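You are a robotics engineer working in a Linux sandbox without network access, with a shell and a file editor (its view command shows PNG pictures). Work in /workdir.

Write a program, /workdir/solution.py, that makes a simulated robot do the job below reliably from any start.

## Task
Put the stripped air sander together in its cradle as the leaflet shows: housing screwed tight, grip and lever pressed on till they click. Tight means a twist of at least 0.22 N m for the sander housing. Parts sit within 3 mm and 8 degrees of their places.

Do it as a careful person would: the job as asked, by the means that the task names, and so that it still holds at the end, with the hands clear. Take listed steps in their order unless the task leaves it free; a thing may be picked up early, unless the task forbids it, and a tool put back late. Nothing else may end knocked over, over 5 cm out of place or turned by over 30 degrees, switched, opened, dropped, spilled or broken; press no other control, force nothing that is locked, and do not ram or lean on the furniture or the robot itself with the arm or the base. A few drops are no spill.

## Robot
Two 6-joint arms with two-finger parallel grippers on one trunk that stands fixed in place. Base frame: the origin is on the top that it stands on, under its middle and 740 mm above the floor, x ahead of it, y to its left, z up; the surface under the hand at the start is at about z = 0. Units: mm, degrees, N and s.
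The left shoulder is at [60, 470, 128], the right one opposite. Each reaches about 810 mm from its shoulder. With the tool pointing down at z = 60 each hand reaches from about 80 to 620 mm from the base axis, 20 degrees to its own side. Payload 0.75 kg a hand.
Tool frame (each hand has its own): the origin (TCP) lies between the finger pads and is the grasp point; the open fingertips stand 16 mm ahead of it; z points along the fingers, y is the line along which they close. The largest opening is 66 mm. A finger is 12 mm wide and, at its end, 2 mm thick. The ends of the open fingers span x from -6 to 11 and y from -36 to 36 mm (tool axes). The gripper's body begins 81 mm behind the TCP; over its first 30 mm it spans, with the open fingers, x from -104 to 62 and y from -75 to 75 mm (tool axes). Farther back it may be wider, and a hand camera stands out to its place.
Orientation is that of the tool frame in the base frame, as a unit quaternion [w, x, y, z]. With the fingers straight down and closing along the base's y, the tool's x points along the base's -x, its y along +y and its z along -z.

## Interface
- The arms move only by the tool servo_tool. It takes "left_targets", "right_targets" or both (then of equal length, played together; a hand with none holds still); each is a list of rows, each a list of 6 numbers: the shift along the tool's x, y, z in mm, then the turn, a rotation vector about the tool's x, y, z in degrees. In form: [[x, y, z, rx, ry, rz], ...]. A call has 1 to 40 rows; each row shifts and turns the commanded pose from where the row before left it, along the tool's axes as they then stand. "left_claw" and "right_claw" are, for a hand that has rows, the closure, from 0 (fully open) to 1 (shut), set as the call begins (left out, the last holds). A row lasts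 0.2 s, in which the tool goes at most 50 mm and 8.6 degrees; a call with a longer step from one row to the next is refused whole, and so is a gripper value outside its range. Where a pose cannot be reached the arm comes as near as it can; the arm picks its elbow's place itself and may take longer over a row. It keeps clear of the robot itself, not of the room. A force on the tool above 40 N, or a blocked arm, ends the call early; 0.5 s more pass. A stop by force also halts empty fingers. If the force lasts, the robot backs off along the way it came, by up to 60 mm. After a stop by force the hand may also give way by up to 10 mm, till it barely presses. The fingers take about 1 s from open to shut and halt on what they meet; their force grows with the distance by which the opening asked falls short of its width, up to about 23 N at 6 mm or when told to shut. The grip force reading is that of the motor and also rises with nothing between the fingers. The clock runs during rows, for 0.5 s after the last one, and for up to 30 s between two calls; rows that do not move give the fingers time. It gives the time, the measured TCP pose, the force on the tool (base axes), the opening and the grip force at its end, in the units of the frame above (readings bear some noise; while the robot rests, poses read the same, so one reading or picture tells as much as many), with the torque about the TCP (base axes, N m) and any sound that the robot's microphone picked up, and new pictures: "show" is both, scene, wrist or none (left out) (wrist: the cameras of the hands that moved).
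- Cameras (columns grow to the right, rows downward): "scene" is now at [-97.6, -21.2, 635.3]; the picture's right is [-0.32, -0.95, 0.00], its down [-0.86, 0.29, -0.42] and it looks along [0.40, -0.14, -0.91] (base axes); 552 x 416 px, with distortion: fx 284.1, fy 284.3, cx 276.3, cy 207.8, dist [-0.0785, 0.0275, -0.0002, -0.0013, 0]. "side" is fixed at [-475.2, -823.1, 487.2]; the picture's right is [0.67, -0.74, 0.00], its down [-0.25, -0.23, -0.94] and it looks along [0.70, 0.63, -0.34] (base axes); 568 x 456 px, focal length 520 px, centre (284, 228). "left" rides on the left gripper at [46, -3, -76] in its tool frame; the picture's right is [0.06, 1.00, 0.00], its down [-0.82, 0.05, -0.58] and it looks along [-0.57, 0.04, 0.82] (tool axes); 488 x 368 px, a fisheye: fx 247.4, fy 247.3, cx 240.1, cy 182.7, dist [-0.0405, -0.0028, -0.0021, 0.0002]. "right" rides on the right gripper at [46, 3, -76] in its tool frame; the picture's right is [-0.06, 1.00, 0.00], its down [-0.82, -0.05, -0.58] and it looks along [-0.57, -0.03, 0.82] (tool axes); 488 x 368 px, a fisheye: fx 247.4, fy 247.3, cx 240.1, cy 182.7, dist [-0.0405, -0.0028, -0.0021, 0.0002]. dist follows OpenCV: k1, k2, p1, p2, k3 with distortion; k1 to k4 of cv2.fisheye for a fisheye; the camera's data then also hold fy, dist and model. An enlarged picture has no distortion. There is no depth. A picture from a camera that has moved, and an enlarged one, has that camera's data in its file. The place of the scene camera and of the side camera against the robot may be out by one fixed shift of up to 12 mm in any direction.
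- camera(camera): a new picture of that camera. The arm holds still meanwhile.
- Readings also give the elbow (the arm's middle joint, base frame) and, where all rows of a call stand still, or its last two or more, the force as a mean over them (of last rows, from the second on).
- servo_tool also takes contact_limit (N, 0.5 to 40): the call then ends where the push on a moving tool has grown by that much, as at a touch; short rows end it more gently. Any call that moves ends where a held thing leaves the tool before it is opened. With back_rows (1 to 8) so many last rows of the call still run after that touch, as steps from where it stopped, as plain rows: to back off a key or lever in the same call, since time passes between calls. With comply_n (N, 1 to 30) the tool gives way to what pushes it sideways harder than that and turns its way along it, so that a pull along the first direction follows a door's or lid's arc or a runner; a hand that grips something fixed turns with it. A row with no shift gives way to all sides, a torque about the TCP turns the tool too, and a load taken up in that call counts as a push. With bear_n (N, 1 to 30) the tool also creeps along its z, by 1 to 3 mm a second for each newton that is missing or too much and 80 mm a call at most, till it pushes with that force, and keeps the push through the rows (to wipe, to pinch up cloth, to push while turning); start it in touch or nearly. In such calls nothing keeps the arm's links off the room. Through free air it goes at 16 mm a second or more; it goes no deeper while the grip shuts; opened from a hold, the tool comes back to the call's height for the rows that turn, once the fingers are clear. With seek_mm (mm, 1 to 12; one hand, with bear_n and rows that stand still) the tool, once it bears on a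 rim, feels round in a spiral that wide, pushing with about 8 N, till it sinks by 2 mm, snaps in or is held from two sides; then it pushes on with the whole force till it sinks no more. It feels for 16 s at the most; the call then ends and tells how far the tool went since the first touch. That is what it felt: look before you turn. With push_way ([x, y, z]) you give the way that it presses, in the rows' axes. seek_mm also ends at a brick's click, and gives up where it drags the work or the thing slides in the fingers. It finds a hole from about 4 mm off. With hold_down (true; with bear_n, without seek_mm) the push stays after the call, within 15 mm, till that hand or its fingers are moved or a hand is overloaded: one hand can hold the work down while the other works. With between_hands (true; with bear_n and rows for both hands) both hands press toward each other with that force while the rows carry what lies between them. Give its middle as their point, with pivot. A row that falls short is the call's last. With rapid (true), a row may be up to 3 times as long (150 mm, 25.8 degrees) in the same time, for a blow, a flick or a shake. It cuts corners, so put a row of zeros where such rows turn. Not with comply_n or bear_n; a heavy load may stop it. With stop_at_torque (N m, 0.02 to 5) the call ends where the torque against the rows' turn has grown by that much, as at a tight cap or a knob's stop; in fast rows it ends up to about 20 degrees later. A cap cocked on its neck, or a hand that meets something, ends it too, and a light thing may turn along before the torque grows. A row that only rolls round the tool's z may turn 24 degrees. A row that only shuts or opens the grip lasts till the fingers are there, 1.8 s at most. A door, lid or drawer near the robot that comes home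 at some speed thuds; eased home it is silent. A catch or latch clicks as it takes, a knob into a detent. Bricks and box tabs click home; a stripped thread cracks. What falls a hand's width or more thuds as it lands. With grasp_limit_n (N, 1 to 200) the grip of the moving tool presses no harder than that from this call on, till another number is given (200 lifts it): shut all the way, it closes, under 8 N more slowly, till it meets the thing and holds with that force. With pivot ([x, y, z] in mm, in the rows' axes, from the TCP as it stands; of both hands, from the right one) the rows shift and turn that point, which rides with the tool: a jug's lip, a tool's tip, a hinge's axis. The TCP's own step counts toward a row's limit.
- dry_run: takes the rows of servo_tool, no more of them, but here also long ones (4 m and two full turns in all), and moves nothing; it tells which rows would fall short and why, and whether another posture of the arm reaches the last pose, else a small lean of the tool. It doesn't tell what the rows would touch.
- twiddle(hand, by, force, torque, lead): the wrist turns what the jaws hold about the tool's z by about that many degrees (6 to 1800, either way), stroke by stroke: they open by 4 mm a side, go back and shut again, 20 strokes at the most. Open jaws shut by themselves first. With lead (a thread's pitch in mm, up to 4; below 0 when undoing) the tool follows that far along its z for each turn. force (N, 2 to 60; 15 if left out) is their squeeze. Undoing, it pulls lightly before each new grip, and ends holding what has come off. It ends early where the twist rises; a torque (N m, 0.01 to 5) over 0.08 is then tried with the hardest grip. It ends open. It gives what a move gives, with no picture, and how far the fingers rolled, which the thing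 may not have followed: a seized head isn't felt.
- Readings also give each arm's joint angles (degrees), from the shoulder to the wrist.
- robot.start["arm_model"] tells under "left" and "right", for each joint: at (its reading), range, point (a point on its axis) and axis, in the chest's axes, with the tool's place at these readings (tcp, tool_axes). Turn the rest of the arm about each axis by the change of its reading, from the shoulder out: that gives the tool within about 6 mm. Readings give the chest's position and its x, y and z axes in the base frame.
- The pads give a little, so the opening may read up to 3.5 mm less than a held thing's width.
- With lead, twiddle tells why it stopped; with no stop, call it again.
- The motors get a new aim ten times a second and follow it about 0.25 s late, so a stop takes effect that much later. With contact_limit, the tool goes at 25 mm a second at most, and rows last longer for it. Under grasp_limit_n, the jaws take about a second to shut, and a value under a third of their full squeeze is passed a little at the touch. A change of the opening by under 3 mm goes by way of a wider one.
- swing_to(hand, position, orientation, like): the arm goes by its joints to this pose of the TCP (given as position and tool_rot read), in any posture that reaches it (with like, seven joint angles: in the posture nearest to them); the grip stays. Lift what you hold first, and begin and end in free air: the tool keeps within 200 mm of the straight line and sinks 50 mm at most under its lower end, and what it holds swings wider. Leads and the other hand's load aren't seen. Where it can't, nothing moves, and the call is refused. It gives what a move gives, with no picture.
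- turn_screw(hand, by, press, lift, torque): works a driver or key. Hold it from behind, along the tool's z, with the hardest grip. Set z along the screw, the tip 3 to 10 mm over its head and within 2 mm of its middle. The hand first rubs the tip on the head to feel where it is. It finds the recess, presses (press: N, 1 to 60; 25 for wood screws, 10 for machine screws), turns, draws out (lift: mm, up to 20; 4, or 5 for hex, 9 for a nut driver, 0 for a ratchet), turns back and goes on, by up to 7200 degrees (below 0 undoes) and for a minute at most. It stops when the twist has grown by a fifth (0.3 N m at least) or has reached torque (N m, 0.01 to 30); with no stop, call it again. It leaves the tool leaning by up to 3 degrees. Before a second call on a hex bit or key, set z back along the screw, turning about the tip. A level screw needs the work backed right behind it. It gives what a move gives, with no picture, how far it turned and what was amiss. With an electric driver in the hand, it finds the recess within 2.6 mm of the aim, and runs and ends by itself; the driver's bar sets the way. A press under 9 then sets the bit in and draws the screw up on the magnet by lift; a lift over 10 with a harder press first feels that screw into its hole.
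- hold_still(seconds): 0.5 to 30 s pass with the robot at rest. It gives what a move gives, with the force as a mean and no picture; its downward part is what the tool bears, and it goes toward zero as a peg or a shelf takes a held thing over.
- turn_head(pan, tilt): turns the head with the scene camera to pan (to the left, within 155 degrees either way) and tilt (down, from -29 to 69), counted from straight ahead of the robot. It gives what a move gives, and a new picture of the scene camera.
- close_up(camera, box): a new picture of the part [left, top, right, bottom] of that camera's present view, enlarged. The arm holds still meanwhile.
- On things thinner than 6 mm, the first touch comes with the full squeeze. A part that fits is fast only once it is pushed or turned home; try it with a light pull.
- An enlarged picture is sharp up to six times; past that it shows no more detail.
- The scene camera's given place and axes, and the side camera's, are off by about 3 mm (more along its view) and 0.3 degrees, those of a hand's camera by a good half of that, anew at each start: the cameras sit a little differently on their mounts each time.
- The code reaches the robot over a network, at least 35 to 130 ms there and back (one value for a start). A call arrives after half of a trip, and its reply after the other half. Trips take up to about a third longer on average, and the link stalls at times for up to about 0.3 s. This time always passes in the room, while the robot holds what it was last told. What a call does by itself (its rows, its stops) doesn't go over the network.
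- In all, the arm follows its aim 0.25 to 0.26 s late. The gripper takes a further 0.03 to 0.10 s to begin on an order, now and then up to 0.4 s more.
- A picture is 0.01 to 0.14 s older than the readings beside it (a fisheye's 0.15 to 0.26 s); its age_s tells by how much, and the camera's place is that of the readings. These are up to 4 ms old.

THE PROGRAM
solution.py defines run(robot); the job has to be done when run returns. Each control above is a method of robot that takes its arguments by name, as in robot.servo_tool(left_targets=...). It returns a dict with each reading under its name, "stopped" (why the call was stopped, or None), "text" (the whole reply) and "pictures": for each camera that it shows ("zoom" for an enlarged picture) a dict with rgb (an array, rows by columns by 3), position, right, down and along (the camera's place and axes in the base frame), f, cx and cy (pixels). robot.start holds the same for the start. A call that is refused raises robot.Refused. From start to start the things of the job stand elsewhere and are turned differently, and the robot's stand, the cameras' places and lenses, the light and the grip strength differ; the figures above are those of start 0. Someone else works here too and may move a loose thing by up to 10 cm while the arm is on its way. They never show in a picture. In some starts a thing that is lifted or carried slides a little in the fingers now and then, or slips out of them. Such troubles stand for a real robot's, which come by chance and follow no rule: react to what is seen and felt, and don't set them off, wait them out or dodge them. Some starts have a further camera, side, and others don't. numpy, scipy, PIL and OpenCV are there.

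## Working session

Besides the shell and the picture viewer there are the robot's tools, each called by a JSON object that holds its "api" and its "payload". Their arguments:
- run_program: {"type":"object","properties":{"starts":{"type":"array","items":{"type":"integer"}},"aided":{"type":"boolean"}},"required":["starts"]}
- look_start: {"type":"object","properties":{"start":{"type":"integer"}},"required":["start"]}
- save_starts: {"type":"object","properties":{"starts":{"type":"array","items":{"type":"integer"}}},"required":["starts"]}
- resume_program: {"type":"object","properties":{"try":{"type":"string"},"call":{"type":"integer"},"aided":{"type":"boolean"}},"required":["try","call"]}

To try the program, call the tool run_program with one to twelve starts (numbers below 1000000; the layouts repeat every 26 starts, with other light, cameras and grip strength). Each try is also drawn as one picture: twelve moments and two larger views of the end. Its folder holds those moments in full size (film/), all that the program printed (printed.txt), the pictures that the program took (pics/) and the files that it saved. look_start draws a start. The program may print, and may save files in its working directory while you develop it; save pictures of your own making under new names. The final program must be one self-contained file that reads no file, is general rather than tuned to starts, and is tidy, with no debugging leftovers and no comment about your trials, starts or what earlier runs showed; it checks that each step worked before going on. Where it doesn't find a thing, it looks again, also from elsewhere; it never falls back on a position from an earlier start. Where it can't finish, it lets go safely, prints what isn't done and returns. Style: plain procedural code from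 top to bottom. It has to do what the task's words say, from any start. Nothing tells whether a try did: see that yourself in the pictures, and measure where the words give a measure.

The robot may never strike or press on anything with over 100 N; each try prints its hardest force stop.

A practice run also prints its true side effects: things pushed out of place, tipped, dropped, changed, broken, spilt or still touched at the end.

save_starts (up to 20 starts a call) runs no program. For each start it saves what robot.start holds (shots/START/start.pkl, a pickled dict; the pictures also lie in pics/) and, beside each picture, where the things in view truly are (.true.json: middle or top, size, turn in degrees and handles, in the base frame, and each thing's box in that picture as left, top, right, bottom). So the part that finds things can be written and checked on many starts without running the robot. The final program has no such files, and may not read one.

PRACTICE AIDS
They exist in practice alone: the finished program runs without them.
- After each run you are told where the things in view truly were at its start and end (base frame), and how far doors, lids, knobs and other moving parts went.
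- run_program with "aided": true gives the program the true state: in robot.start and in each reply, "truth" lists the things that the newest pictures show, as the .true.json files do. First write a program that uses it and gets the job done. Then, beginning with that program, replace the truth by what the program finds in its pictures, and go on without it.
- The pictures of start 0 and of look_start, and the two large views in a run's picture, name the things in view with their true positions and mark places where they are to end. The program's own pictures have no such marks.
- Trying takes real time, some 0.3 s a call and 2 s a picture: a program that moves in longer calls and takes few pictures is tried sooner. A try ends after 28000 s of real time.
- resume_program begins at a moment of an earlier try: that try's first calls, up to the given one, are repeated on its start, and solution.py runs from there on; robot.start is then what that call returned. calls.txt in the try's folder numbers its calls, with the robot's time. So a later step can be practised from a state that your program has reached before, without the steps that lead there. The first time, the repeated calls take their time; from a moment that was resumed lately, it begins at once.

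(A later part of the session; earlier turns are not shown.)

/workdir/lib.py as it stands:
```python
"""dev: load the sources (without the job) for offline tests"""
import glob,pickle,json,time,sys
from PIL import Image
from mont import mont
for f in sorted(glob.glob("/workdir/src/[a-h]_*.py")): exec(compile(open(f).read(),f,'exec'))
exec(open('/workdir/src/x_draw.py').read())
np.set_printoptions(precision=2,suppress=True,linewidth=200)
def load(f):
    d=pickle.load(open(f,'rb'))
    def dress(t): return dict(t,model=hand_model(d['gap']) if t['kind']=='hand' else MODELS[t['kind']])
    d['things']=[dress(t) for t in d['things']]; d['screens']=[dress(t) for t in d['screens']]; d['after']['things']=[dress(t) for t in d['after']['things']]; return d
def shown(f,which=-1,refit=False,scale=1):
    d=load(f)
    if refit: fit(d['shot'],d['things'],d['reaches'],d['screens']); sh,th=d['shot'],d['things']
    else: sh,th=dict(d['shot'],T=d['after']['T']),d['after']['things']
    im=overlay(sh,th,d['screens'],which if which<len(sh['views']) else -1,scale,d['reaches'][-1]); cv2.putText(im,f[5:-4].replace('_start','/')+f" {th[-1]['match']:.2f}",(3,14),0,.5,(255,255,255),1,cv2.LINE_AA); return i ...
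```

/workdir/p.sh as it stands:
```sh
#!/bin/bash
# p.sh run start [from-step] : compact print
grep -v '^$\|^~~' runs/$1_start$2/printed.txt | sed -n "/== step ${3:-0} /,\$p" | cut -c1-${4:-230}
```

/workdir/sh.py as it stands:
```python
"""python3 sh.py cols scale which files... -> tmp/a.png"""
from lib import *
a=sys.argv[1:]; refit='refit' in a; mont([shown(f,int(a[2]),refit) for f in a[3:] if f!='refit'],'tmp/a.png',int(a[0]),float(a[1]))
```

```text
                                                                                                                                                                                                                                                                                                                                                                                                                                                                                                                                                                                                                                                                                                                                                                                                                                                                                                                                                                                                                                                                                                                                                                                                                                                                                                                                                                                                                                                                                                                                                                                                                                                                                                                                                                                                                                                                                                                                                                                                                  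                                                                                                                                                                                                                                                                                                                                                                                                                                                                                                                                                                    
real 1637 |

start 33: the program ran to its end; ended at 887 s after 647 calls; force stops 0; side effects: none; picture: runs/036_start33/film.png
truly, at the start (base frame, mm): ball bearing middle [270.0, 148.0, 22.0], turned -91.0 degrees; ball bearing middle [271.0, 228.0, 22.0], turned -91.0 degrees; bronze end plate middle [273.0, 308.0, 23.0], turned -61.0 degrees; motor cylinder middle [351.0, 226.0, 29.0], turned -66.0 degrees; slotted rotor middle [350.0, 146.0, 29.0], turned -81.0 degrees; bronze end plate middle [353.0, 306.0, 23.0], turned -131.0 degrees; rotor vane middle [113.0, -122.0, 21.0], turned -67.0 degrees; rotor vane middle [126.0, -152.0, 21.0], turned -67.0 degrees; rotor vane middle [138.0, -181.0, 21.0], turned -67.0 degrees; rotor vane middle [150.0, -211.0, 21.0], turned -67.0 degrees; rotor vane middle [162.0, -241.0, 21.0], turned -67.0 degrees; sander housing middle [345.0, -280.0, 32.0], turned -73.0 degrees; palm grip middle [322.0, -436.0, 24.0], turned -65.0 degrees; paddle lever middle [260.0, -464.0, 36.0], turned -65.0 degrees; sander foot middle [270.0, -38.0, 47.0], turned -90.0 degrees; motor parts board middle [311.0, 227.0, 9.0], turned -91.0 degrees
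truly, at the end (base frame, mm): ball bearing middle [269.0, -51.0, 48.0], turned -103.0 degrees; ball bearing middle [269.0, -51.0, 88.0], turned -110.0 degrees; bronze end plate middle [269.0, -50.0, 53.0], turned -91.0 degrees; motor cylinder middle [269.0, -51.0, 68.0], turned -91.0 degrees; slotted rotor middle [269.0, -51.0, 68.0], turned -93.0 degrees; bronze end plate middle [269.0, -51.0, 84.0], turned -90.0 degrees; rotor vane middle [262.0, -60.0, 68.0], turned -128.0 degrees; rotor vane middle [258.0, -47.0, 68.0], turned -19.0 degrees; rotor vane middle [282.0, -47.0, 68.0], turned -167.0 degrees; sander housing middle [270.0, -79.0, 72.0], turned -88.0 degrees; palm grip middle [269.0, -51.0, 108.0], turned -55.0 degrees; paddle lever middle [270.0, -71.0, 100.0], turned -88.0 degrees; lever rest middle [293.0, -449.0, 28.0], turned -65.0 degrees; motor parts board middle [311.0, 227.0, 9.0], turned -91.0 degrees; leaflet middle [594.0, -401.0, 133.0], turned -107.0 degrees; vane holder middle [138.0, -182.0, 9.0], turned -67.0 degrees
                                                                                                                                                                                                                                                                                                                                                                                                                                                                                                                                                                                                                                                                                                                                                                                                                                                                                                                                                                                                                                                                                                                                                                                                                                                                                                                                                                                   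                                                                                                                                                                                                                                                                                                                                                                                                                                                                                                                                                                                                                                                                                                                                                                                                                                                                                                                                                                                                                                                                                                                                                                                                   
real 1444 |

start 34: the program ran to its end; ended at 930 s after 659 calls; force stops 0; side effects: none; picture: runs/036_start34/film.png
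truly, at the start (base frame, mm): ball bearing middle [134.0, 99.0, 22.0], turned -77.0 degrees; ball bearing middle [115.0, 177.0, 22.0], turned -77.0 degrees; bronze end plate middle [96.0, 255.0, 23.0], turned -47.0 degrees; motor cylinder middle [193.0, 196.0, 29.0], turned -52.0 degrees; slotted rotor middle [212.0, 118.0, 29.0], turned -67.0 degrees; bronze end plate middle [174.0, 273.0, 23.0], turned -117.0 degrees; rotor vane middle [107.0, -172.0, 21.0], turned -101.0 degrees; rotor vane middle [101.0, -204.0, 21.0], turned -101.0 degrees; rotor vane middle [94.0, -235.0, 21.0], turned -101.0 degrees; rotor vane middle [88.0, -266.0, 21.0], turned -101.0 degrees; rotor vane middle [82.0, -298.0, 21.0], turned -101.0 degrees; sander housing middle [357.0, -234.0, 32.0], turned -92.0 degrees; palm grip middle [341.0, -493.0, 24.0], turned -78.0 degrees; paddle lever middle [275.0, -506.0, 36.0], turned -78.0 degrees; lever rest middle [312.0, -499.0, 28.0], turned -78.0 degrees; sander foot middle [220.0, -88.0, 47.0], turned -90.0 degrees
truly, at the end (base frame, mm): ball bearing middle [219.0, -101.0, 88.0], turned -73.0 degrees; ball bearing middle [219.0, -101.0, 48.0], turned -73.0 degrees; bronze end plate middle [219.0, -101.0, 53.0], turned -91.0 degrees; motor cylinder middle [219.0, -101.0, 68.0], turned -91.0 degrees; slotted rotor middle [219.0, -101.0, 68.0], turned -95.0 degrees; bronze end plate middle [219.0, -101.0, 84.0], turned -91.0 degrees; sander housing middle [218.0, -129.0, 72.0], turned -93.0 degrees; palm grip middle [219.0, -101.0, 108.0], turned -53.0 degrees; paddle lever middle [218.0, -121.0, 100.0], turned -93.0 degrees; lever rest middle [310.0, -500.0, 28.0], turned -79.0 degrees; leaflet middle [546.0, -435.0, 133.0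], turned -88.0 degrees; motor parts board middle [154.0, 186.0, 9.0], turned -77.0 degrees; vane holder middle [95.0, -240.0, 9.0], turned -101.0 degrees
                                                                                                                                                                                                                                                                                                                                                                                                                                                                                                                                                                                                                                                                                                                                                                                                                                                                                                                                                                                                                                                                                                                                                                                                                                                                                                                                                                                                                                                                                                                                                                                                                                                                                                                                                                                                                                                                                                                                                                                                                                                                                                                                                                                                                                                                                                                                     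                                                                                                                                                                                                                                                 
real 1546 |

start 36: the program ran to its end; ended at 908 s after 664 calls; force stops 0; side effects: none; picture: runs/036_start36/film.png
truly, at the start (base frame, mm): ball bearing middle [185.0, 159.0, 22.0], turned -108.0 degrees; ball bearing middle [209.0, 235.0, 22.0], turned -108.0 degrees; bronze end plate middle [234.0, 311.0, 23.0], turned -78.0 degrees; motor cylinder middle [285.0, 210.0, 29.0], turned -83.0 degrees; slotted rotor middle [261.0, 134.0, 29.0], turned -98.0 degrees; bronze end plate middle [310.0, 286.0, 23.0], turned -148.0 degrees; rotor vane middle [166.0, -128.0, 21.0], turned -91.0 degrees; rotor vane middle [166.0, -160.0, 21.0], turned -91.0 degrees; rotor vane middle [165.0, -192.0, 21.0], turned -91.0 degrees; rotor vane middle [165.0, -224.0, 21.0], turned -91.0 degrees; rotor vane middle [164.0, -256.0, 21.0], turned -91.0 degrees; sander housing middle [375.0, -270.0, 32.0], turned -81.0 degrees; palm grip middle [385.0, -433.0, 24.0], turned -80.0 degrees; paddle lever middle [318.0, -444.0, 36.0], turned -80.0 degrees; sander foot middle [270.0, -38.0, 47.0], turned -90.0 degrees; leaflet middle [558.0, -441.0, 133.0], turned -85.0 degrees
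truly, at the end (base frame, mm): ball bearing middle [269.0, -51.0, 88.0], turned -110.0 degrees; ball bearing middle [269.0, -51.0, 48.0], turned -120.0 degrees; bronze end plate middle [269.0, -51.0, 53.0], turned -91.0 degrees; motor cylinder middle [269.0, -51.0, 68.0], turned -91.0 degrees; slotted rotor middle [269.0, -51.0, 68.0], turned -90.0 degrees; bronze end plate middle [269.0, -51.0, 84.0], turned -91.0 degrees; rotor vane middle [262.0, -60.0, 68.0], turned -126.0 degrees; rotor vane middle [276.0, -60.0, 68.0], turned 128.0 degrees; sander housing middle [268.0, -79.0, 72.0], turned -93.0 degrees; palm grip middle [269.0, -51.0, 108.0], turned -56.0 degrees; paddle lever middle [268.0, -71.0, 100.0], turned -93.0 degrees; lever rest middle [353.0, -440.0, 28.0], turned -81.0 degrees; leaflet middle [558.0, -441.0, 133.0], turned -85.0 degrees; motor parts board middle [247.0, 222.0, 9.0], turned -108.0 degrees; vane holder middle [165.0, -195.0, 9.0], turned -91.0 degrees
                                                                                                                                                                                                                                                                                                                                                                                                                                                                                                                                                                                                                                                                                                                                                                                                                                                                                                                                                                                                                                                                                                                                                                                                                                                                                                                                                                                                                                                  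                                                                                                                                                                                                                                                                                                                                                                                                                                                                                                                                                                                                                                                                                                                                                                                                                                                                                                                                                                                                                                                                                                                                    
real 1518 |

start 37: the program ran to its end; ended at 1928 s after 1308 calls; force stops 0; side effects: none; picture: runs/036_start37/film.png
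truly, at the start (base frame, mm): ball bearing middle [270.0, 85.0, 22.0], turned -98.0 degrees; ball bearing middle [281.0, 164.0, 22.0], turned -98.0 degrees; bronze end plate middle [292.0, 243.0, 23.0], turned -68.0 degrees; motor cylinder middle [360.0, 153.0, 29.0], turned -73.0 degrees; slotted rotor middle [350.0, 74.0, 29.0], turned -88.0 degrees; bronze end plate middle [371.0, 233.0, 23.0], turned -138.0 degrees; rotor vane middle [174.0, -250.0, 21.0], turned -127.0 degrees; rotor vane middle [155.0, -276.0, 21.0], turned -127.0 degrees; rotor vane middle [135.0, -302.0, 21.0], turned -127.0 degrees; rotor vane middle [116.0, -327.0, 21.0], turned -127.0 degrees; rotor vane middle [97.0, -353.0, 21.0], turned -127.0 degrees; sander housing middle [360.0, -258.0, 32.0], turned -101.0 degrees; palm grip middle [396.0, -480.0, 24.0], turned -88.0 degrees; paddle lever middle [329.0, -482.0, 36.0], turned -88.0 degrees; motor parts board middle [321.0, 159.0, 9.0], turned -98.0 degrees; vane holder middle [135.0, -302.0, 9.0], turned -127.0 degrees
truly, at the end (base frame, mm): ball bearing middle [271.0, -99.0, 48.0], turned -105.0 degrees; ball bearing middle [271.0, -99.0, 88.0], turned -112.0 degrees; bronze end plate middle [270.0, -99.0, 53.0], turned -89.0 degrees; motor cylinder middle [270.0, -99.0, 68.0], turned -87.0 degrees; slotted rotor middle [271.0, -99.0, 68.0], turned -91.0 degrees; bronze end plate middle [271.0, -99.0, 84.0], turned -90.0 degrees; sander housing middle [270.0, -127.0, 72.0], turned -92.0 degrees; palm grip middle [271.0, -99.0, 108.0], turned -58.0 degrees; paddle lever middle [320.0, -483.0, 36.0], turned -85.0 degrees; lever rest middle [362.0, -484.0, 28.0], turned -90.0 degrees; leaflet middle [583.0, -387.0, 133.0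], turned -85.0 degrees; vane holder middle [154.0, -282.0, 9.0], turned -127.0 degrees; motor parts board middle [321.0, 159.0, 9.0], turned -98.0 degrees
                                                                                                                                                                                                                                                                                                                                                                                                                                                                                                                                                                                                                                                                                                                                                                                                                                                                                                                                                                                                                                                                                                                                                                                                                                                                                                                                                                                                                                                                                                                                                                                                                                                                                                                                                                                                                                                                                                                                                                                                                                                                                                                                                                                                                                                                                                                                    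        
real 3255 | lever c746: the lever does not go in | lever c845: the lever does not go in | lever c955: the lever does not go in | lever c1069: the lever does not go in | lever c1182: the lever does not go in | lever c1296: the lever does not go in

start 26: the program ran to its end; ended at 988 s after 691 calls; force stops 0; side effects: none; picture: runs/036_start26/film.png
truly, at the start (base frame, mm): ball bearing middle [185.0, 88.0, 22.0], turned -105.0 degrees; ball bearing middle [206.0, 165.0, 22.0], turned -105.0 degrees; bronze end plate middle [226.0, 242.0, 23.0], turned -75.0 degrees; motor cylinder middle [283.0, 145.0, 29.0], turned -80.0 degrees; slotted rotor middle [262.0, 67.0, 29.0], turned -95.0 degrees; bronze end plate middle [303.0, 222.0, 23.0], turned -145.0 degrees; rotor vane middle [94.0, -171.0, 21.0], turned -122.0 degrees; rotor vane middle [77.0, -198.0, 21.0], turned -122.0 degrees; rotor vane middle [60.0, -225.0, 21.0], turned -122.0 degrees; sander housing middle [336.0, -309.0, 32.0], turned -68.0 degrees; palm grip middle [340.0, -458.0, 24.0], turned -84.0 degrees; paddle lever middle [272.0, -464.0, 36.0], turned -84.0 degrees; lever rest middle [310.0, -461.0, 28.0], turned -84.0 degrees; leaflet middle [550.0, -410.0, 133.0], turned -100.0 degrees; sander foot middle [220.0, -88.0, 47.0], turned -90.0 degrees; vane holder middle [60.0, -225.0, 9.0], turned -122.0 degrees
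truly, at the end (base frame, mm): ball bearing middle [219.0, -101.0, 88.0], turned -106.0 degrees; ball bearing middle [219.0, -101.0, 48.0], turned -107.0 degrees; bronze end plate middle [219.0, -101.0, 53.0], turned -91.0 degrees; motor cylinder middle [220.0, -101.0, 68.0], turned -91.0 degrees; slotted rotor middle [219.0, -101.0, 68.0], turned -90.0 degrees; bronze end plate middle [219.0, -100.0, 84.0], turned -89.0 degrees; sander housing middle [219.0, -129.0, 72.0], turned -91.0 degrees; palm grip middle [219.0, -101.0, 108.0], turned -53.0 degrees; paddle lever middle [219.0, -121.0, 100.0], turned -91.0 degrees; lever rest middle [309.0, -461.0, 28.0], turned -85.0 degrees; leaflet middle [550.0, -410.0, 133.0], turned -100.0 degrees; motor parts board middle [244.0, 155.0, 9.0], turned -105.0 degrees; vane holder middle [63.0, -229.0, 9.0], turned -123.0 degrees
                                                                                                                                                                                                                                                                                                                                                                                                                                                                                                                                                                                                                                                                                                                                                                                                                                                                                                                                                                                                                                                                                                                                                                                                                                                                                                                                                                                                                                                                                                                                                                     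                                                                                                                                                                                                                                                                                                                                                                                                                                                                                                                                                                                                                                                                                                                                                                                                                                                                                                                                                                                                                 
real 1620 |

start 28: the program ran to its end; ended at 923 s after 653 calls; force stops 0; side effects: none; picture: runs/036_start28/film.png
truly, at the start (base frame, mm): ball bearing middle [243.0, 101.0, 22.0], turned -101.0 degrees; ball bearing middle [258.0, 180.0, 22.0], turned -101.0 degrees; bronze end plate middle [273.0, 258.0, 23.0], turned -71.0 degrees; motor cylinder middle [337.0, 165.0, 29.0], turned -76.0 degrees; slotted rotor middle [322.0, 86.0, 29.0], turned -91.0 degrees; bronze end plate middle [352.0, 243.0, 23.0], turned -141.0 degrees; rotor vane middle [210.0, -234.0, 21.0], turned -99.0 degrees; rotor vane middle [205.0, -266.0, 21.0], turned -99.0 degrees; rotor vane middle [201.0, -298.0, 21.0], turned -99.0 degrees; rotor vane middle [196.0, -329.0, 21.0], turned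 -99.0 degrees; rotor vane middle [191.0, -361.0, 21.0], turned -99.0 degrees; sander housing middle [397.0, -249.0, 32.0], turned -112.0 degrees; palm grip middle [404.0, -448.0, 24.0], turned -78.0 degrees; paddle lever middle [338.0, -461.0, 36.0], turned -78.0 degrees; vane holder middle [201.0, -298.0, 9.0], turned -99.0 degrees; lever rest middle [375.0, -454.0, 28.0], turned -78.0 degrees
truly, at the end (base frame, mm): ball bearing middle [269.0, -101.0, 88.0], turned -108.0 degrees; ball bearing middle [269.0, -101.0, 48.0], turned -116.0 degrees; bronze end plate middle [269.0, -101.0, 53.0], turned -91.0 degrees; motor cylinder middle [268.0, -101.0, 68.0], turned -86.0 degrees; slotted rotor middle [269.0, -101.0, 68.0], turned -94.0 degrees; bronze end plate middle [269.0, -101.0, 84.0], turned -91.0 degrees; sander housing middle [270.0, -129.0, 72.0], turned -89.0 degrees; palm grip middle [269.0, -101.0, 108.0], turned -58.0 degrees; paddle lever middle [270.0, -121.0, 100.0], turned -88.0 degrees; lever rest middle [374.0, -454.0, 28.0], turned -78.0 degrees; leaflet middle [583.0, -495.0, 133.0], turned -83.0 degrees; vane holder middle [200.0, -299.0, 9.0], turned -99.0 degrees; motor parts board middle [297.0, 172.0, 9.0], turned -101.0 degrees
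                                                                                                                                                                                                                                                                                                                                                                                                                                                                                                                                                                                                                                                                                                                                                                                                                                                                                                                                                                                                                                                                                                                                                                                                                                                                                                                                                                                                                                                                                                                                                                                                                                                                                                                                                                                                                                                                                                                                                                                                                                                                                                                                                                                                                                                                                                                                                                                                                                                                                                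                                                                                      
real 1518 |

start 29: the program ran to its end; ended at 880 s after 650 calls; force stops 0; side effects: none; picture: runs/036_start29/film.png
truly, at the start (base frame, mm): ball bearing middle [243.0, 112.0, 22.0], turned -96.0 degrees; ball bearing middle [252.0, 192.0, 22.0], turned -96.0 degrees; bronze end plate middle [260.0, 271.0, 23.0], turned -66.0 degrees; motor cylinder middle [331.0, 183.0, 29.0], turned -71.0 degrees; slotted rotor middle [323.0, 104.0, 29.0], turned -86.0 degrees; bronze end plate middle [340.0, 263.0, 23.0], turned -136.0 degrees; rotor vane middle [150.0, -73.0, 21.0], turned -119.0 degrees; rotor vane middle [134.0, -101.0, 21.0], turned -119.0 degrees; rotor vane middle [119.0, -129.0, 21.0], turned -119.0 degrees; rotor vane middle [103.0, -157.0, 21.0], turned -119.0 degrees; rotor vane middle [87.0, -185.0, 21.0], turned -119.0 degrees; sander housing middle [329.0, -291.0, 32.0], turned -94.0 degrees; palm grip middle [303.0, -441.0, 24.0], turned -70.0 degrees; paddle lever middle [239.0, -464.0, 36.0], turned -70.0 degrees; sander foot middle [270.0, -38.0, 47.0], turned -90.0 degrees; motor parts board middle [292.0, 188.0, 9.0], turned -96.0 degrees
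truly, at the end (base frame, mm): ball bearing middle [269.0, -51.0, 88.0], turned -101.0 degrees; ball bearing middle [269.0, -50.0, 48.0], turned -110.0 degrees; bronze end plate middle [269.0, -50.0, 53.0], turned -90.0 degrees; motor cylinder middle [268.0, -51.0, 68.0], turned -87.0 degrees; slotted rotor middle [269.0, -51.0, 68.0], turned -94.0 degrees; bronze end plate middle [270.0, -50.0, 84.0], turned -91.0 degrees; sander housing middle [268.0, -79.0, 72.0], turned -93.0 degrees; palm grip middle [269.0, -51.0, 108.0], turned -56.0 degrees; paddle lever middle [268.0, -71.0, 100.0], turned -93.0 degrees; lever rest middle [273.0, -452.0, 28.0], turned -70.0 degrees; leaflet middle [539.0, -390.0, 133.0], turned -87.0 degrees; motor parts board middle [292.0, 188.0, 9.0], turned -96.0 degrees
                                                                                                                                                                                                                                                                                                                                                                                                                                                                                                                                                                                                                                                                                                                                                                                                                                                                                                                                                                                                                                                                                                                                                                                                                                                                                                                                                                                                                                                                                                                                                                                                                                               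                                                                                                                                                                                                                                                                                                                                                                                                                                                                                                                                                                                                                                                                                                                                                                                                                                                                                                                                       
real 1479 |

start 32: the program ran to its end; ended at 956 s after 670 calls; force stops 0; side effects: none; picture: runs/036_start32/film.png
truly, at the start (base frame, mm): ball bearing middle [257.0, 164.0, 22.0], turned -91.0 degrees; ball bearing middle [259.0, 244.0, 22.0], turned -91.0 degrees; bronze end plate middle [261.0, 324.0, 23.0], turned -61.0 degrees; motor cylinder middle [339.0, 242.0, 29.0], turned -66.0 degrees; slotted rotor middle [337.0, 162.0, 29.0], turned -81.0 degrees; bronze end plate middle [341.0, 322.0, 23.0], turned -131.0 degrees; rotor vane middle [113.0, -161.0, 21.0], turned -91.0 degrees; rotor vane middle [112.0, -193.0, 21.0], turned -91.0 degrees; rotor vane middle [112.0, -225.0, 21.0], turned -91.0 degrees; rotor vane middle [111.0, -257.0, 21.0], turned -91.0 degrees; rotor vane middle [110.0, -289.0, 21.0], turned -91.0 degrees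; sander housing middle [324.0, -268.0, 32.0], turned -90.0 degrees; palm grip middle [324.0, -476.0, 24.0], turned -106.0 degrees; paddle lever middle [259.0, -457.0, 36.0], turned -106.0 degrees; sander foot middle [270.0, -38.0, 47.0], turned -90.0 degrees; lever rest middle [295.0, -468.0, 28.0], turned -106.0 degrees
truly, at the end (base frame, mm): ball bearing middle [269.0, -50.0, 48.0], turned -104.0 degrees; ball bearing middle [270.0, -50.0, 88.0], turned -111.0 degrees; bronze end plate middle [269.0, -50.0, 53.0], turned -91.0 degrees; motor cylinder middle [269.0, -50.0, 68.0], turned -88.0 degrees; slotted rotor middle [270.0, -50.0, 68.0], turned -89.0 degrees; bronze end plate middle [270.0, -50.0, 84.0], turned -91.0 degrees; sander housing middle [268.0, -78.0, 72.0], turned -93.0 degrees; palm grip middle [269.0, -50.0, 108.0], turned 1.0 degrees; paddle lever middle [268.0, -70.0, 100.0], turned -94.0 degrees; lever rest middle [293.0, -469.0, 28.0], turned -107.0 degrees; motor parts board middle [299.0, 243.0, 9.0], turned -91.0 degrees; leaflet middle [608.0, -449.0, 133.0], turned -104.0 degrees; vane holder middle [112.0, -228.0, 9.0], turned -91.0 degrees
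                                                                                                                                                                                                                                                                                                                                                                                                                                                                                                                                                                                                                                                                                                                                                                                                                                                                                                                                                                                                                                                                                                                                                                                                                                                                                                                                                                                                                                                                                                                                                                                                                                                                                                                                                                                                                                                                                                                                                                                                                                                                                                                                                                                                                                                                                                                                                                                                                                                                                                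                                                                                      
real 1572 |

start 35: the program ran to its end; ended at 1066 s after 748 calls; force stops 0; side effects: none; picture: runs/036_start35/film.png
truly, at the start (base frame, mm): ball bearing middle [199.0, 137.0, 22.0], turned -78.0 degrees; ball bearing middle [181.0, 215.0, 22.0], turned -78.0 degrees; bronze end plate middle [164.0, 293.0, 23.0], turned -48.0 degrees; motor cylinder middle [259.0, 232.0, 29.0], turned -53.0 degrees; slotted rotor middle [277.0, 154.0, 29.0], turned -68.0 degrees; bronze end plate middle [242.0, 311.0, 23.0], turned -118.0 degrees; rotor vane middle [87.0, -106.0, 21.0], turned -63.0 degrees; rotor vane middle [102.0, -135.0, 21.0], turned -63.0 degrees; rotor vane middle [116.0, -163.0, 21.0], turned -63.0 degrees; rotor vane middle [131.0, -192.0, 21.0], turned -63.0 degrees; rotor vane middle [145.0, -220.0, 21.0], turned -63.0 degrees; sander housing middle [288.0, -230.0, 32.0], turned -80.0 degrees; palm grip middle [296.0, -420.0, 24.0], turned -86.0 degrees; paddle lever middle [228.0, -424.0, 36.0], turned -86.0 degrees; sander foot middle [270.0, -38.0, 47.0], turned -90.0 degrees; motor parts board middle [220.0, 224.0, 9.0], turned -78.0 degrees
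truly, at the end (base frame, mm): ball bearing middle [269.0, -51.0, 88.0], turned -12.0 degrees; ball bearing middle [269.0, -51.0, 48.0], turned -79.0 degrees; bronze end plate middle [269.0, -51.0, 53.0], turned -91.0 degrees; motor cylinder middle [269.0, -51.0, 68.0], turned -90.0 degrees; slotted rotor middle [269.0, -51.0, 68.0], turned -88.0 degrees; bronze end plate middle [269.0, -51.0, 84.0], turned -90.0 degrees; sander housing middle [268.0, -79.0, 72.0], turned -93.0 degrees; palm grip middle [269.0, -51.0, 108.0], turned -55.0 degrees; paddle lever middle [268.0, -71.0, 100.0], turned -93.0 degrees; leaflet middle [506.0, -447.0, 133.0], turned -103.0 degrees; lever rest middle [283.0, -422.0, 28.0], turned -87.0 degrees; motor parts board middle [220.0, 224.0, 9.0], turned -78.0 degrees
                                                                                                                                                                                                                                                                                                                                                                                                                                                                                                                                                                                                                                                                                                                                                                                                                                                                                                                                                                                                                                                                                                                                                                                                                                                                                                                                                                                                                                                                                                                                                                                                                                                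                                                                                                                                                                                                                                                                                                                                                                                                                                                                                                                                                                                                                                                                                                                                                                                                                                                                        
real 1728 | upper bearing c494: the bearing has slipped out of the fingers
```

```bash
cd /workdir && ./p.sh 036 37 15 220 | head -75
```

```text
== step 15 at call 625 t 899.1
   [f130_lever c629]  lever m0.83/158 [-0.15 -1.04 -0.17  0.    0.    1.97]
   [f131_grip c632]  grip m0.95/230 [ 0.49  0.49 -0.2   0.    0.    0.  ]
   [f132_grip c635]  grip m0.97/230 [-0.53 -0.04 -0.39  0.    0.    0.  ]
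   settle c636 True [ 0.3 -0.8  3.1] [-0.1 -0.   0.2]
   lower to 21.4 c640 True [ 0.3 -0.8 16.7] [ 0.8 -0.7  8.3] [ 0.8 -0.5  1.7] [ 0.7 -0.4  0.1] [ 0.  -0.1  0.3] F [0.8, -0.1, 1.8]
   take_hold c642 56.3
   [f133_housing c647] [ 0.18  0.13 -0.03  0.03  0.1  -0.04] cradle m0.89/92  foot m0.81/53 [ 0.14 -0.28  0.    0.    0.    0.  ] housing m0.60/155 [ 0.2  -0.23  0.17 -0.   -0.   -0.63]
   [f134_grip c647]  grip m0.84/220 [-0.34  0.44  0.26  0.05  0.1  -0.  ]
   check_held c647 (array([ 5.04, -0.1 , 22.81]), array([ 0.,  0., -1.]), 56.3)
   settle c649 True [1.6 0.4 3.4] [-0.2 -0.4  1.7] [ 0.  -0.1  0. ]
   lower to 99.5 c653 True [-0.3 -0.8  6.3] [ 0.1 -0.3  2. ] [ 0.1 -0.2  1.4] [ 0.3 -0.1 -0.3] [ 0.1 -0.1  0.2] F [-0.3, 1.1, 3.5]
   <servo_tool c654> | heard: snap
   press_home c654 (True, np.float64(98.1), [-0.7, 1.4, 6.0])
== step 16 at call 657 t 944.9
   [f135_lever c660]  lever m0.84/158 [-1.07 -0.74 -0.17  0.    0.    1.95]
== step 17 at call 660 t 948.5
   [f136_lever c663]  lever m0.83/158 [-0.74 -0.94 -0.18  0.    0.    2.19]
   [f137_lever c666]  lever m0.88/197 [-0.69  0.39 -0.27  0.    0.    0.5 ]
   settle c669 True [ 1.2 -0.6  4.7] [-0.8  0.9 -0.4] [ 0.7 -0.3  0.7] [ 0.2 -0.2  0. ]
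   lower to 24.5 c677 True [ 0.3 -0.3 38.2] [ 0.7 -0.2 30.3] [ 0.4 -0.1 22.2] [-0.2  0.  13.8] [-0.6 -0.5  5.7] [-0.1 -0.4  2. ] [-0.3 -0.6  1.1] [ 0.4 -0.7 -0.9] [ 0.4 -0.2  0.5] F [0.1, 0.1, 2.4]
   take_hold c679 23.2
   [f138_housing c684] [-0.22  0.06 -0.09 -0.05  0.05 -0.04] cradle m1.00/86  foot m0.59/37 [-0.08  0.47  0.    0.    0.    0.  ] housing m0.09/107 [-0.13 -0.32 -0.11  0.   -0.   -0.43]
   [f139_lever c684]  lever m0.72/197 [-1.44  0.34 -1.49 -2.33  0.86 -0.05]
   check_held c684 (array([-32.16,  -0.57,  27.98]), array([-0.05, -0.01, -1.  ]), 23.2)
   settle c690 True [0.6 0.3 4.1] [-1.  -0.3  0.7] [0.8 0.7 0.2] [-1.5 -0.3  0.4] [1.5 0.8 1.6] [-0.1 -1.   1.4] [0.1 0.1 0.1]
   lower to 79.6 c693 False [-0.  -1.3  6.5] [ 0.4 -1.1  4.9] [ 0.8 -0.4  4.9] [0.4 0.  0.1] F [-1.1, -0.7, 12.6]
   wiggle c694 (3,)
   lower to 79.6 c695 False [1.2 0.5 5.3] [ 1.  -0.2  0.2] F [-0.7, -2.0, 16.4]
   wiggle c696 (5,)
   lower to 79.6 c697 False [2.  1.9 5.3] [ 1.3 -0.4  0.3] F [-2.4, -3.6, 19.6]
   [f140_housing c702] [ 0.37  0.27  0.33  0.01 -0.01  0.04] cradle m1.00/86  foot m0.51/37 [0.17 0.24 0.   0.   0.   0.  ] housing m0.08/101 [-0.39 -0.45 -0.21  0.   -0.   -2.84]
   [f141_lever c702]  lever m0.81/197 [-0.46 -1.08 -0.94 -3.2   0.93  0.16]
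   check_held c702 (array([-30.94,  -0.6 ,  28.86]), array([-0.11, -0.02, -0.99]), 23.2)
   settle c704 True [0.7 0.5 2.6] [-0.5  0.   1.3] [0.  0.1 0.1]
   lower to 79.6 c707 False [-0.5 -0.3  7.4] [-0.8 -1.   6.1] [-0.3 -0.4  6. ] [ 0.3 -0.1  0.2] F [-1.5, -1.6, 14.5]
   wiggle c708 (3,)
   lower to 79.6 c709 False [0.9 0.9 6.3] [ 0.9 -0.3  0.2] F [-3.2, -4.7, 17.9]
   wiggle c710 (5,)
   lower to 79.6 c711 False [1.6 3.1 6.4] [ 1.4 -0.5  0.4] F [-2.4, -2.1, 20.1]
   [f142_housing c716] [-0.02 -0.27 -0.08 -0.03 -0.03 -0.02] cradle m1.00/91  foot m0.58/43 [0.16 0.33 0.   0.   0.   0.  ] housing m0.02/105 [-0.07  0.21  0.06 -0.   -0.   -2.83]
   [f143_lever c716]  lever m0.80/197 [-0.6  -1.17 -1.09 -2.66  1.05  0.14]
   check_held c716 (array([-29.52,  -0.54,  29.81]), array([-0.16, -0.02, -0.99]), 23.2)
   settle c719 True [ 1.4 -0.2  3.4] [-1.4  0.2  0.6] [0.4 0.1 1.8] [0.1 0.  0.2]
   lower to 79.6 c722 False [ 0.3 -0.3  7.7] [ 0.3 -0.2  6.1] [0.9 0.5 6.2] [ 0.4 -0.2  0.3] F [-1.1, -2.6, 13.3]
   wiggle c723 (3,)
   lower to 79.6 c724 False [1.4 1.5 6.6] [ 0.9 -0.4  0.4] F [-3.3, -3.5, 16.0]
   wiggle c725 (5,)
   lower to 79.6 c726 False [3.  4.4 6.4] [ 1.7 -0.9  0.4] F [-1.9, -1.6, 18.5]
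   [f144_housing c731] [ 0.01  0.16 -0.16  0.01 -0.    0.03] cradle m1.00/87  foot m0.59/46 [0.1  0.32 0.   0.   0.   0.  ] housing m0.04/120 [-0.08 -0.02 -0.02  0.    0.   -0.44]
   [f145_lever c731]  lever m0.55/197 [-2.4  -0.42 -1.   -2.76  3.23  2.24]
   [f146_lever c731]  lever m0.68/197 [-1.   -1.3  -0.16 -4.04  2.66  0.29]
   [f147_lever c731]  lever m0.50/197 [-0.5  -0.6   1.56 -0.68  0.52  0.21]
   [f148_lever c731]  lever m0.36/197 [ 0.02 -0.42 -0.08  1.02  0.42 -0.44]
   [f149_lever c731]  lever m0.65/192 [ 0.64  1.54  0.89  3.78 -0.72  0.27]
   [f150_lever c731]  lever m0.38/194 [ 0.15 -0.21 -0.61  1.18 -2.49 -0.16]
   [f151_lever c731]  lever m0.51/195 [-0.08 -0.52  0.86 -0.6   1.73 -0.46]
   [f152_lever c731]  lever m0.43/197 [ 0.11  0.79 -0.31 -0.45  0.59  0.15]
   check_held c731 (array([-27.3 ,  -0.23,  33.68]), array([-0.24, -0.  , -0.97]), 22.9)
   settle c735 True [-0.5 -1.   2.5] [1.1 0.5 1.3] [-1.   0.3  1. ] [-0.1  0.8  1.1] [-0.2 -0.   0.2]
   lower to 79.6 c739 False [-0.1 -0.   6.4] [-0.3 -0.5  4. ] [0.3 0.4 3.7] [1.  1.3 3.8] [ 0.4 -0.3  0.2] F [-2.5, -1.7, 12.1]
   wiggle c740 (3,)
   lower to 79.6 c741 False [1.4 2.2 4.3] [ 0.7 -0.4  0.3] F [-3.4, -3.2, 13.9]
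   wiggle c742 (5,)
   lower to 79.6 c744 False [2.2 3.5 4.1] [2.7 4.4 4.2] [ 1.4 -0.8  0.3] F [-2.4, -2.4, 18.6]
lever: the lever does not go in
   settle c749 True [ 0.  -0.9  3.3] [0.2 0.1 1.2] [-0.1 -0.2 -0.1]
   lower to 12.5 c753 True [ 0.8 -0.2  7.4] [-0.1  0.2  5.2] [0.1 0.4 4.7] [-0.3  1.5 -1.4] [ 0.5  0.  -0.1] F [-1.4, 0.3, 9.9]
   [f153_housing c762] [-0.12 -0.27  0.07  0.01  0.01 -0.  ] cradle m1.00/91  foot m0.68/41 [0.09 0.1  0.   0.   0.   0.  ] housing m0.23/127 [-0.27  0.51  0.07  0.   -0.   -0.08]
   [f154_lever c762]  lever m0.22/197 [-0.08 -0.5   1.37  0.07 -0.45 -4.21]
   [f155_lever c762]  lever m0.15/197 [-0.56 -0.54  1.32  1.31 -0.02 -2.13]
   [f156_lever c762]  lever m0.23/197 [-0.19  0.07  0.95  0.64 -0.36 -0.94]
   [f157_lever c762]  lever m0.16/197 [ 0.05 -0.01  1.61  0.22 -0.78  3.36]
   [f158_lever c762]  lever m0.17/197 [-0.23 -0.34 -2.64  0.47 -0.08 -2.21]
   [f159_lever c762]  lever m0.15/197 [-0.3  -0.21 -0.88  0.18  0.03 -1.42]
```

```bash
cd /workdir && ./p.sh 036 37 13 200 | sed -n '1,/== step 15/p' | grep 'inspect\|take_hold\|== step' ; for s in 26 27 28 29 30 31 32 33 34 35 36 37; do echo "-- $s"; ./p.sh 036 $s 15 200 | grep -i 'housing m\|lever  *m.*\]$\|press_home\|wiggle' | sed 's/.*\(housing m\)/\1/' | head -8 | tr '\n' ';' | cut -c1-620; echo; done; python3 sh.py 3 0.85 -1 runs/036_start37/f133_housing.pkl runs/036_start37/f138_housing.pkl runs/036_start37/f139_lever.pkl runs/036_start37/f142_housing.pkl runs/036_start37/f143_lever.pkl runs/036_start37/f153_housing.pkl
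```

```text
== step 13 at call 462 t 609.2
   take_hold c488 59.4
   inspect c520 ('housing', array([-0.  ,  0.07,  0.35, -0.12,  0.  ,  0.41]), array([44.35, -1.59]))
== step 14 at call 520 t 681.5
   inspect c524 ('housing', array([-0.18, -0.02,  0.23,  0.25, -0.34, -0.66]), array([44.58, -2.25]))
   take_hold c532 59.2
   inspect c541 ('housing', array([ 1.67,  0.72, -0.23,  0.32, -0.14,  1.32]), array([43.22, 93.77]))
   take_hold c550 59.0
   inspect c559 ('housing', array([ 0.92, -0.12,  0.04,  0.12, -0.36,  0.36]), array([  42.01, -172.76]))
   take_hold c568 59.2
   inspect c577 ('housing', array([ 0.85,  0.51,  0.53,  0.21, -0.1 ,  0.17]), array([ 41.11, -79.1 ]))
   take_hold c586 59.4
   inspect c606 ('housing', array([ 0.69,  0.47, -0.  ,  0.37, -0.31,  1.28]), array([39.92, -9.82]))
   take_hold c614 59.4
   inspect c625 ('housing', array([-0.4 , -0.39,  0.21, -0.29,  0.27, -5.6 ]), array([ 39.97, -22.42]))
== step 15 at call 625 t 899.1
-- 26
   [f103_lever c624]  lever m0.85/158 [-0.27 -0.31 -0.13  0.    0.    0.12];housing m0.90/188 [ 0.11  0.04  0.07 -0.   -0.    0.01];   press_home c650 (True, np.float64(97.7), [0.0, 2.2, 6.7]);   [f108_lever c656]  lever m0.87/158 [-0.79 -0.57 -0.09  0.    0.    0.38];   [f109_lever c659]  lever m0.85/158 [ 0.27 -0.03 -0.1   0.    0.    0.29];   [f110_lever c662]  lever m0.90/197 [ 0.59  0.01 -0.58  0.    0.    0.47];housing m0.28/103 [ 0.22  0.17  0.11 -0.    0.   -0.1 ];   [f112_lever c677]  lever m0.77/196 [-0.58 -0.07  0.89 -1.34  0.47 -1.06];

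-- 27
   [f101_lever c589]  lever m0.84/158 [-0.86 -1.15 -0.17  0.    0.    2.28];housing m0.90/166 [ 0.2   0.04 -0.4   0.   -0.   -0.02];   press_home c613 (True, np.float64(98.1), [-2.2, 2.0, 5.9]);   [f106_lever c619]  lever m0.84/158 [-0.45 -0.64 -0.14  0.    0.    2.47];   [f107_lever c622]  lever m0.86/158 [-0.25 -0.45 -0.09  0.    0.    2.46];   [f108_lever c625]  lever m0.92/197 [-0.29  0.4   0.37  0.    0.    0.35];housing m0.35/98 [-0.18  1.15  0.07  0.    0.    0.02];   [f110_lever c640]  lever m0.83/197 [-0.29 -0.38  0.95 -1.26  0.16 -0.84];

-- 28
   [f100_lever c589]  lever m0.85/158 [ 0.52 -0.61 -0.14  0.    0.    0.12];housing m0.85/193 [-0.04  0.09 -0.18 -0.   -0.    0.1 ];   press_home c612 (True, np.float64(98.0), [-1.1, 2.8, 6.9]);   [f105_lever c618]  lever m0.86/158 [-0.02 -0.2  -0.14  0.    0.    0.3 ];   [f106_lever c621]  lever m0.85/158 [-0.12 -0.22 -0.14  0.    0.    0.37];   [f107_lever c624]  lever m0.94/197 [-0.65  0.45  0.27  0.    0.    0.26];housing m0.33/104 [ 0.08  0.45 -0.2   0.    0.   -0.06];   [f109_lever c640]  lever m0.77/197 [-0.99 -0.54  1.04 -1.26  0.35 -0.99];

-- 29
   [f101_lever c584]  lever m0.87/158 [ 0.02 -0.97 -0.09  0.    0.    2.98];housing m0.86/175 [-0.05 -0.03 -0.65 -0.   -0.    0.09];   press_home c609 (True, np.float64(97.9), [-0.7, 3.2, 7.8]);   [f106_lever c615]  lever m0.86/158 [ 1.1  -0.67 -0.11  0.    0.   -2.75];   [f107_lever c618]  lever m0.89/158 [ 0.77 -0.63 -0.13  0.    0.   -2.83];   [f108_lever c621]  lever m0.89/197 [ 0.51 -0.85  1.08  0.    0.    0.12];housing m0.32/102 [ 0.16  0.22  0.06  0.   -0.   -0.14];   [f110_lever c636]  lever m0.79/197 [-2.13 -0.28  0.61 -0.61  0.16 -0.68];

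-- 30
   [f107_lever c621]  lever m0.96/197 [ 0.34  0.57 -0.01  0.    0.    1.15];housing m0.84/175 [-0.12 -0.02 -0.01  0.   -0.    0.08];   press_home c646 (True, np.float64(98.2), [-0.3, 1.7, 4.6]);   [f112_lever c652]  lever m0.98/197 [ 0.26 -0.05 -0.01  0.    0.   -0.2 ];   [f115_lever c671]  lever m0.78/197 [ 0.75  0.29 -0.05  0.    0.   -1.1 ];   [f116_lever c674]  lever m0.87/197 [ 0.14 -0.71  0.64  0.    0.    0.05];housing m0.38/99 [0.08 0.89 0.08 0.   0.   0.04];   [f118_lever c690]  lever m0.84/194 [-1.18 -0.98  0.74 -1.25  0.12 -0.03];

-- 31
   [f131_lever c623]  lever m0.82/160 [-0.09  1.62 -0.04  0.    0.    2.63];housing m0.82/202 [-0.06  0.   -0.32  0.   -0.    0.06];   press_home c647 (True, np.float64(97.8), [-0.2, 2.9, 7.1]);   [f136_lever c653]  lever m0.82/160 [ 0.4   0.65 -0.1   0.    0.   -3.74];   [f139_lever c673]  lever m0.91/160 [ 0.45  1.46 -0.12  0.    0.    1.82];   [f140_lever c676]  lever m0.87/197 [0.25 0.17 0.05 0.   0.   0.44];housing m0.28/104 [ 0.17  0.38  0.15  0.   -0.   -0.03];   [f142_lever c692]  lever m0.74/197 [-1.64 -1.02  0.87 -1.32  0.4  -0.88];

-- 32
   [f110_lever c600]  lever m0.81/161 [-0.47  0.49  0.01  0.    0.    2.07];housing m0.91/190 [ 0.22  0.03  0.34 -0.   -0.   -0.24];   wiggle c625 (3,);   press_home c630 (True, np.float64(97.5), [-2.5, -3.2, 12.9]);   [f122_lever c636]  lever m0.80/162 [-0.68  0.47 -0.04  0.    0.    1.3 ];   [f123_lever c639]  lever m0.83/161 [-0.52  0.58 -0.04  0.    0.    1.3 ];   [f124_lever c642]  lever m0.77/197 [ 1.11 -0.08 -0.12  0.    0.   -0.33];housing m0.25/103 [0.12 0.43 0.21 0.   0.   0.39];

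-- 33
   [f102_lever c585]  lever m0.87/158 [-0.1  -0.29 -0.13  0.    0.    0.99];housing m0.91/202 [-0.1  -0.06 -0.09 -0.   -0.    0.11];   press_home c610 (True, np.float64(98.2), [-1.0, 2.0, 5.6]);   [f107_lever c616]  lever m0.87/158 [-0.01 -0.37 -0.08  0.    0.    1.06];   [f108_lever c619]  lever m0.86/158 [ 0.1  -0.24 -0.1   0.    0.    1.19];   [f109_lever c622]  lever m0.93/197 [ 0.13 -0.02  0.22  0.    0.   -0.07];housing m0.28/103 [ 0.19  0.23  0.14  0.    0.   -0.09];   [f111_lever c637]  lever m0.83/197 [-1.55 -0.72  0.74 -1.65  0.39 -0.74];

-- 34
   [f102_lever c585]  lever m0.81/158 [-0.35  0.05 -0.12  0.    0.   -0.14];housing m0.86/178 [ 0.09  0.13 -0.17 -0.    0.    0.02];   press_home c615 (True, np.float64(97.9), [-1.7, 0.7, 7.6]);   [f107_lever c621]  lever m0.85/158 [-0.3  -0.1  -0.16  0.    0.   -0.01];   [f108_lever c624]  lever m0.85/158 [-0.12 -0.33 -0.15  0.    0.    0.07];   [f109_lever c627]  lever m0.93/197 [-0.23 -0.03 -0.59  0.    0.    0.28];housing m0.26/102 [ 0.37  0.47  0.09  0.   -0.   -0.12];   [f111_lever c643]  lever m0.79/197 [-1.62 -0.    0.76 -1.46  0.38 -0.06];

-- 35
   [f107_lever c664]  lever m0.84/160 [ 0.14  1.19 -0.    0.    0.   -1.9 ];housing m0.91/206 [ 0.18 -0.03 -0.41  0.    0.   -0.  ];   press_home c694 (True, np.float64(98.0), [1.1, 3.7, 6.6]);   [f112_lever c700]  lever m0.84/160 [-0.6   1.09 -0.07  0.    0.   -1.89];   [f115_lever c720]  lever m0.94/160 [-0.22  1.24 -0.06  0.    0.   -2.38];   [f116_lever c723]  lever m0.89/197 [ 0.19  0.12 -0.22  0.    0.    0.41];housing m0.30/104 [ 0.25  0.37  0.27 -0.    0.   -0.03];   [f118_lever c738]  lever m0.80/193 [-0.87 -0.2   0.61 -1.31  0.33 -1.18];

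-- 36
   [f105_lever c596]  lever m0.85/158 [-0.34  1.71 -0.12  0.    0.   -1.9 ];housing m0.92/180 [ 0.1   0.1  -0.31  0.   -0.   -0.01];   press_home c621 (True, np.float64(98.3), [0.6, 3.0, 8.4]);   [f110_lever c627]  lever m0.88/158 [ 0.23 -1.01 -0.09  0.    0.   -1.77];   [f111_lever c630]  lever m0.86/158 [ 0.28 -0.88 -0.06  0.    0.   -1.85];   [f112_lever c633]  lever m0.93/197 [ 0.61 -1.25  1.    0.    0.    0.29];housing m0.25/100 [ 0.41  0.43  0.27  0.    0.   -0.06];   [f114_lever c649]  lever m0.80/197 [-2.56 -0.12  0.82 -0.98  0.19 -1.15];

-- 37
   [f130_lever c629]  lever m0.83/158 [-0.15 -1.04 -0.17  0.    0.    1.97];housing m0.60/155 [ 0.2  -0.23  0.17 -0.   -0.   -0.63];   press_home c654 (True, np.float64(98.1), [-0.7, 1.4, 6.0]);   [f135_lever c660]  lever m0.84/158 [-1.07 -0.74 -0.17  0.    0.    1.95];   [f136_lever c663]  lever m0.83/158 [-0.74 -0.94 -0.18  0.    0.    2.19];   [f137_lever c666]  lever m0.88/197 [-0.69  0.39 -0.27  0.    0.    0.5 ];housing m0.09/107 [-0.13 -0.32 -0.11  0.   -0.   -0.43];   [f139_lever c684]  lever m0.72/197 [-1.44  0.34 -1.49 -2.33  0.86 -0.05];
```

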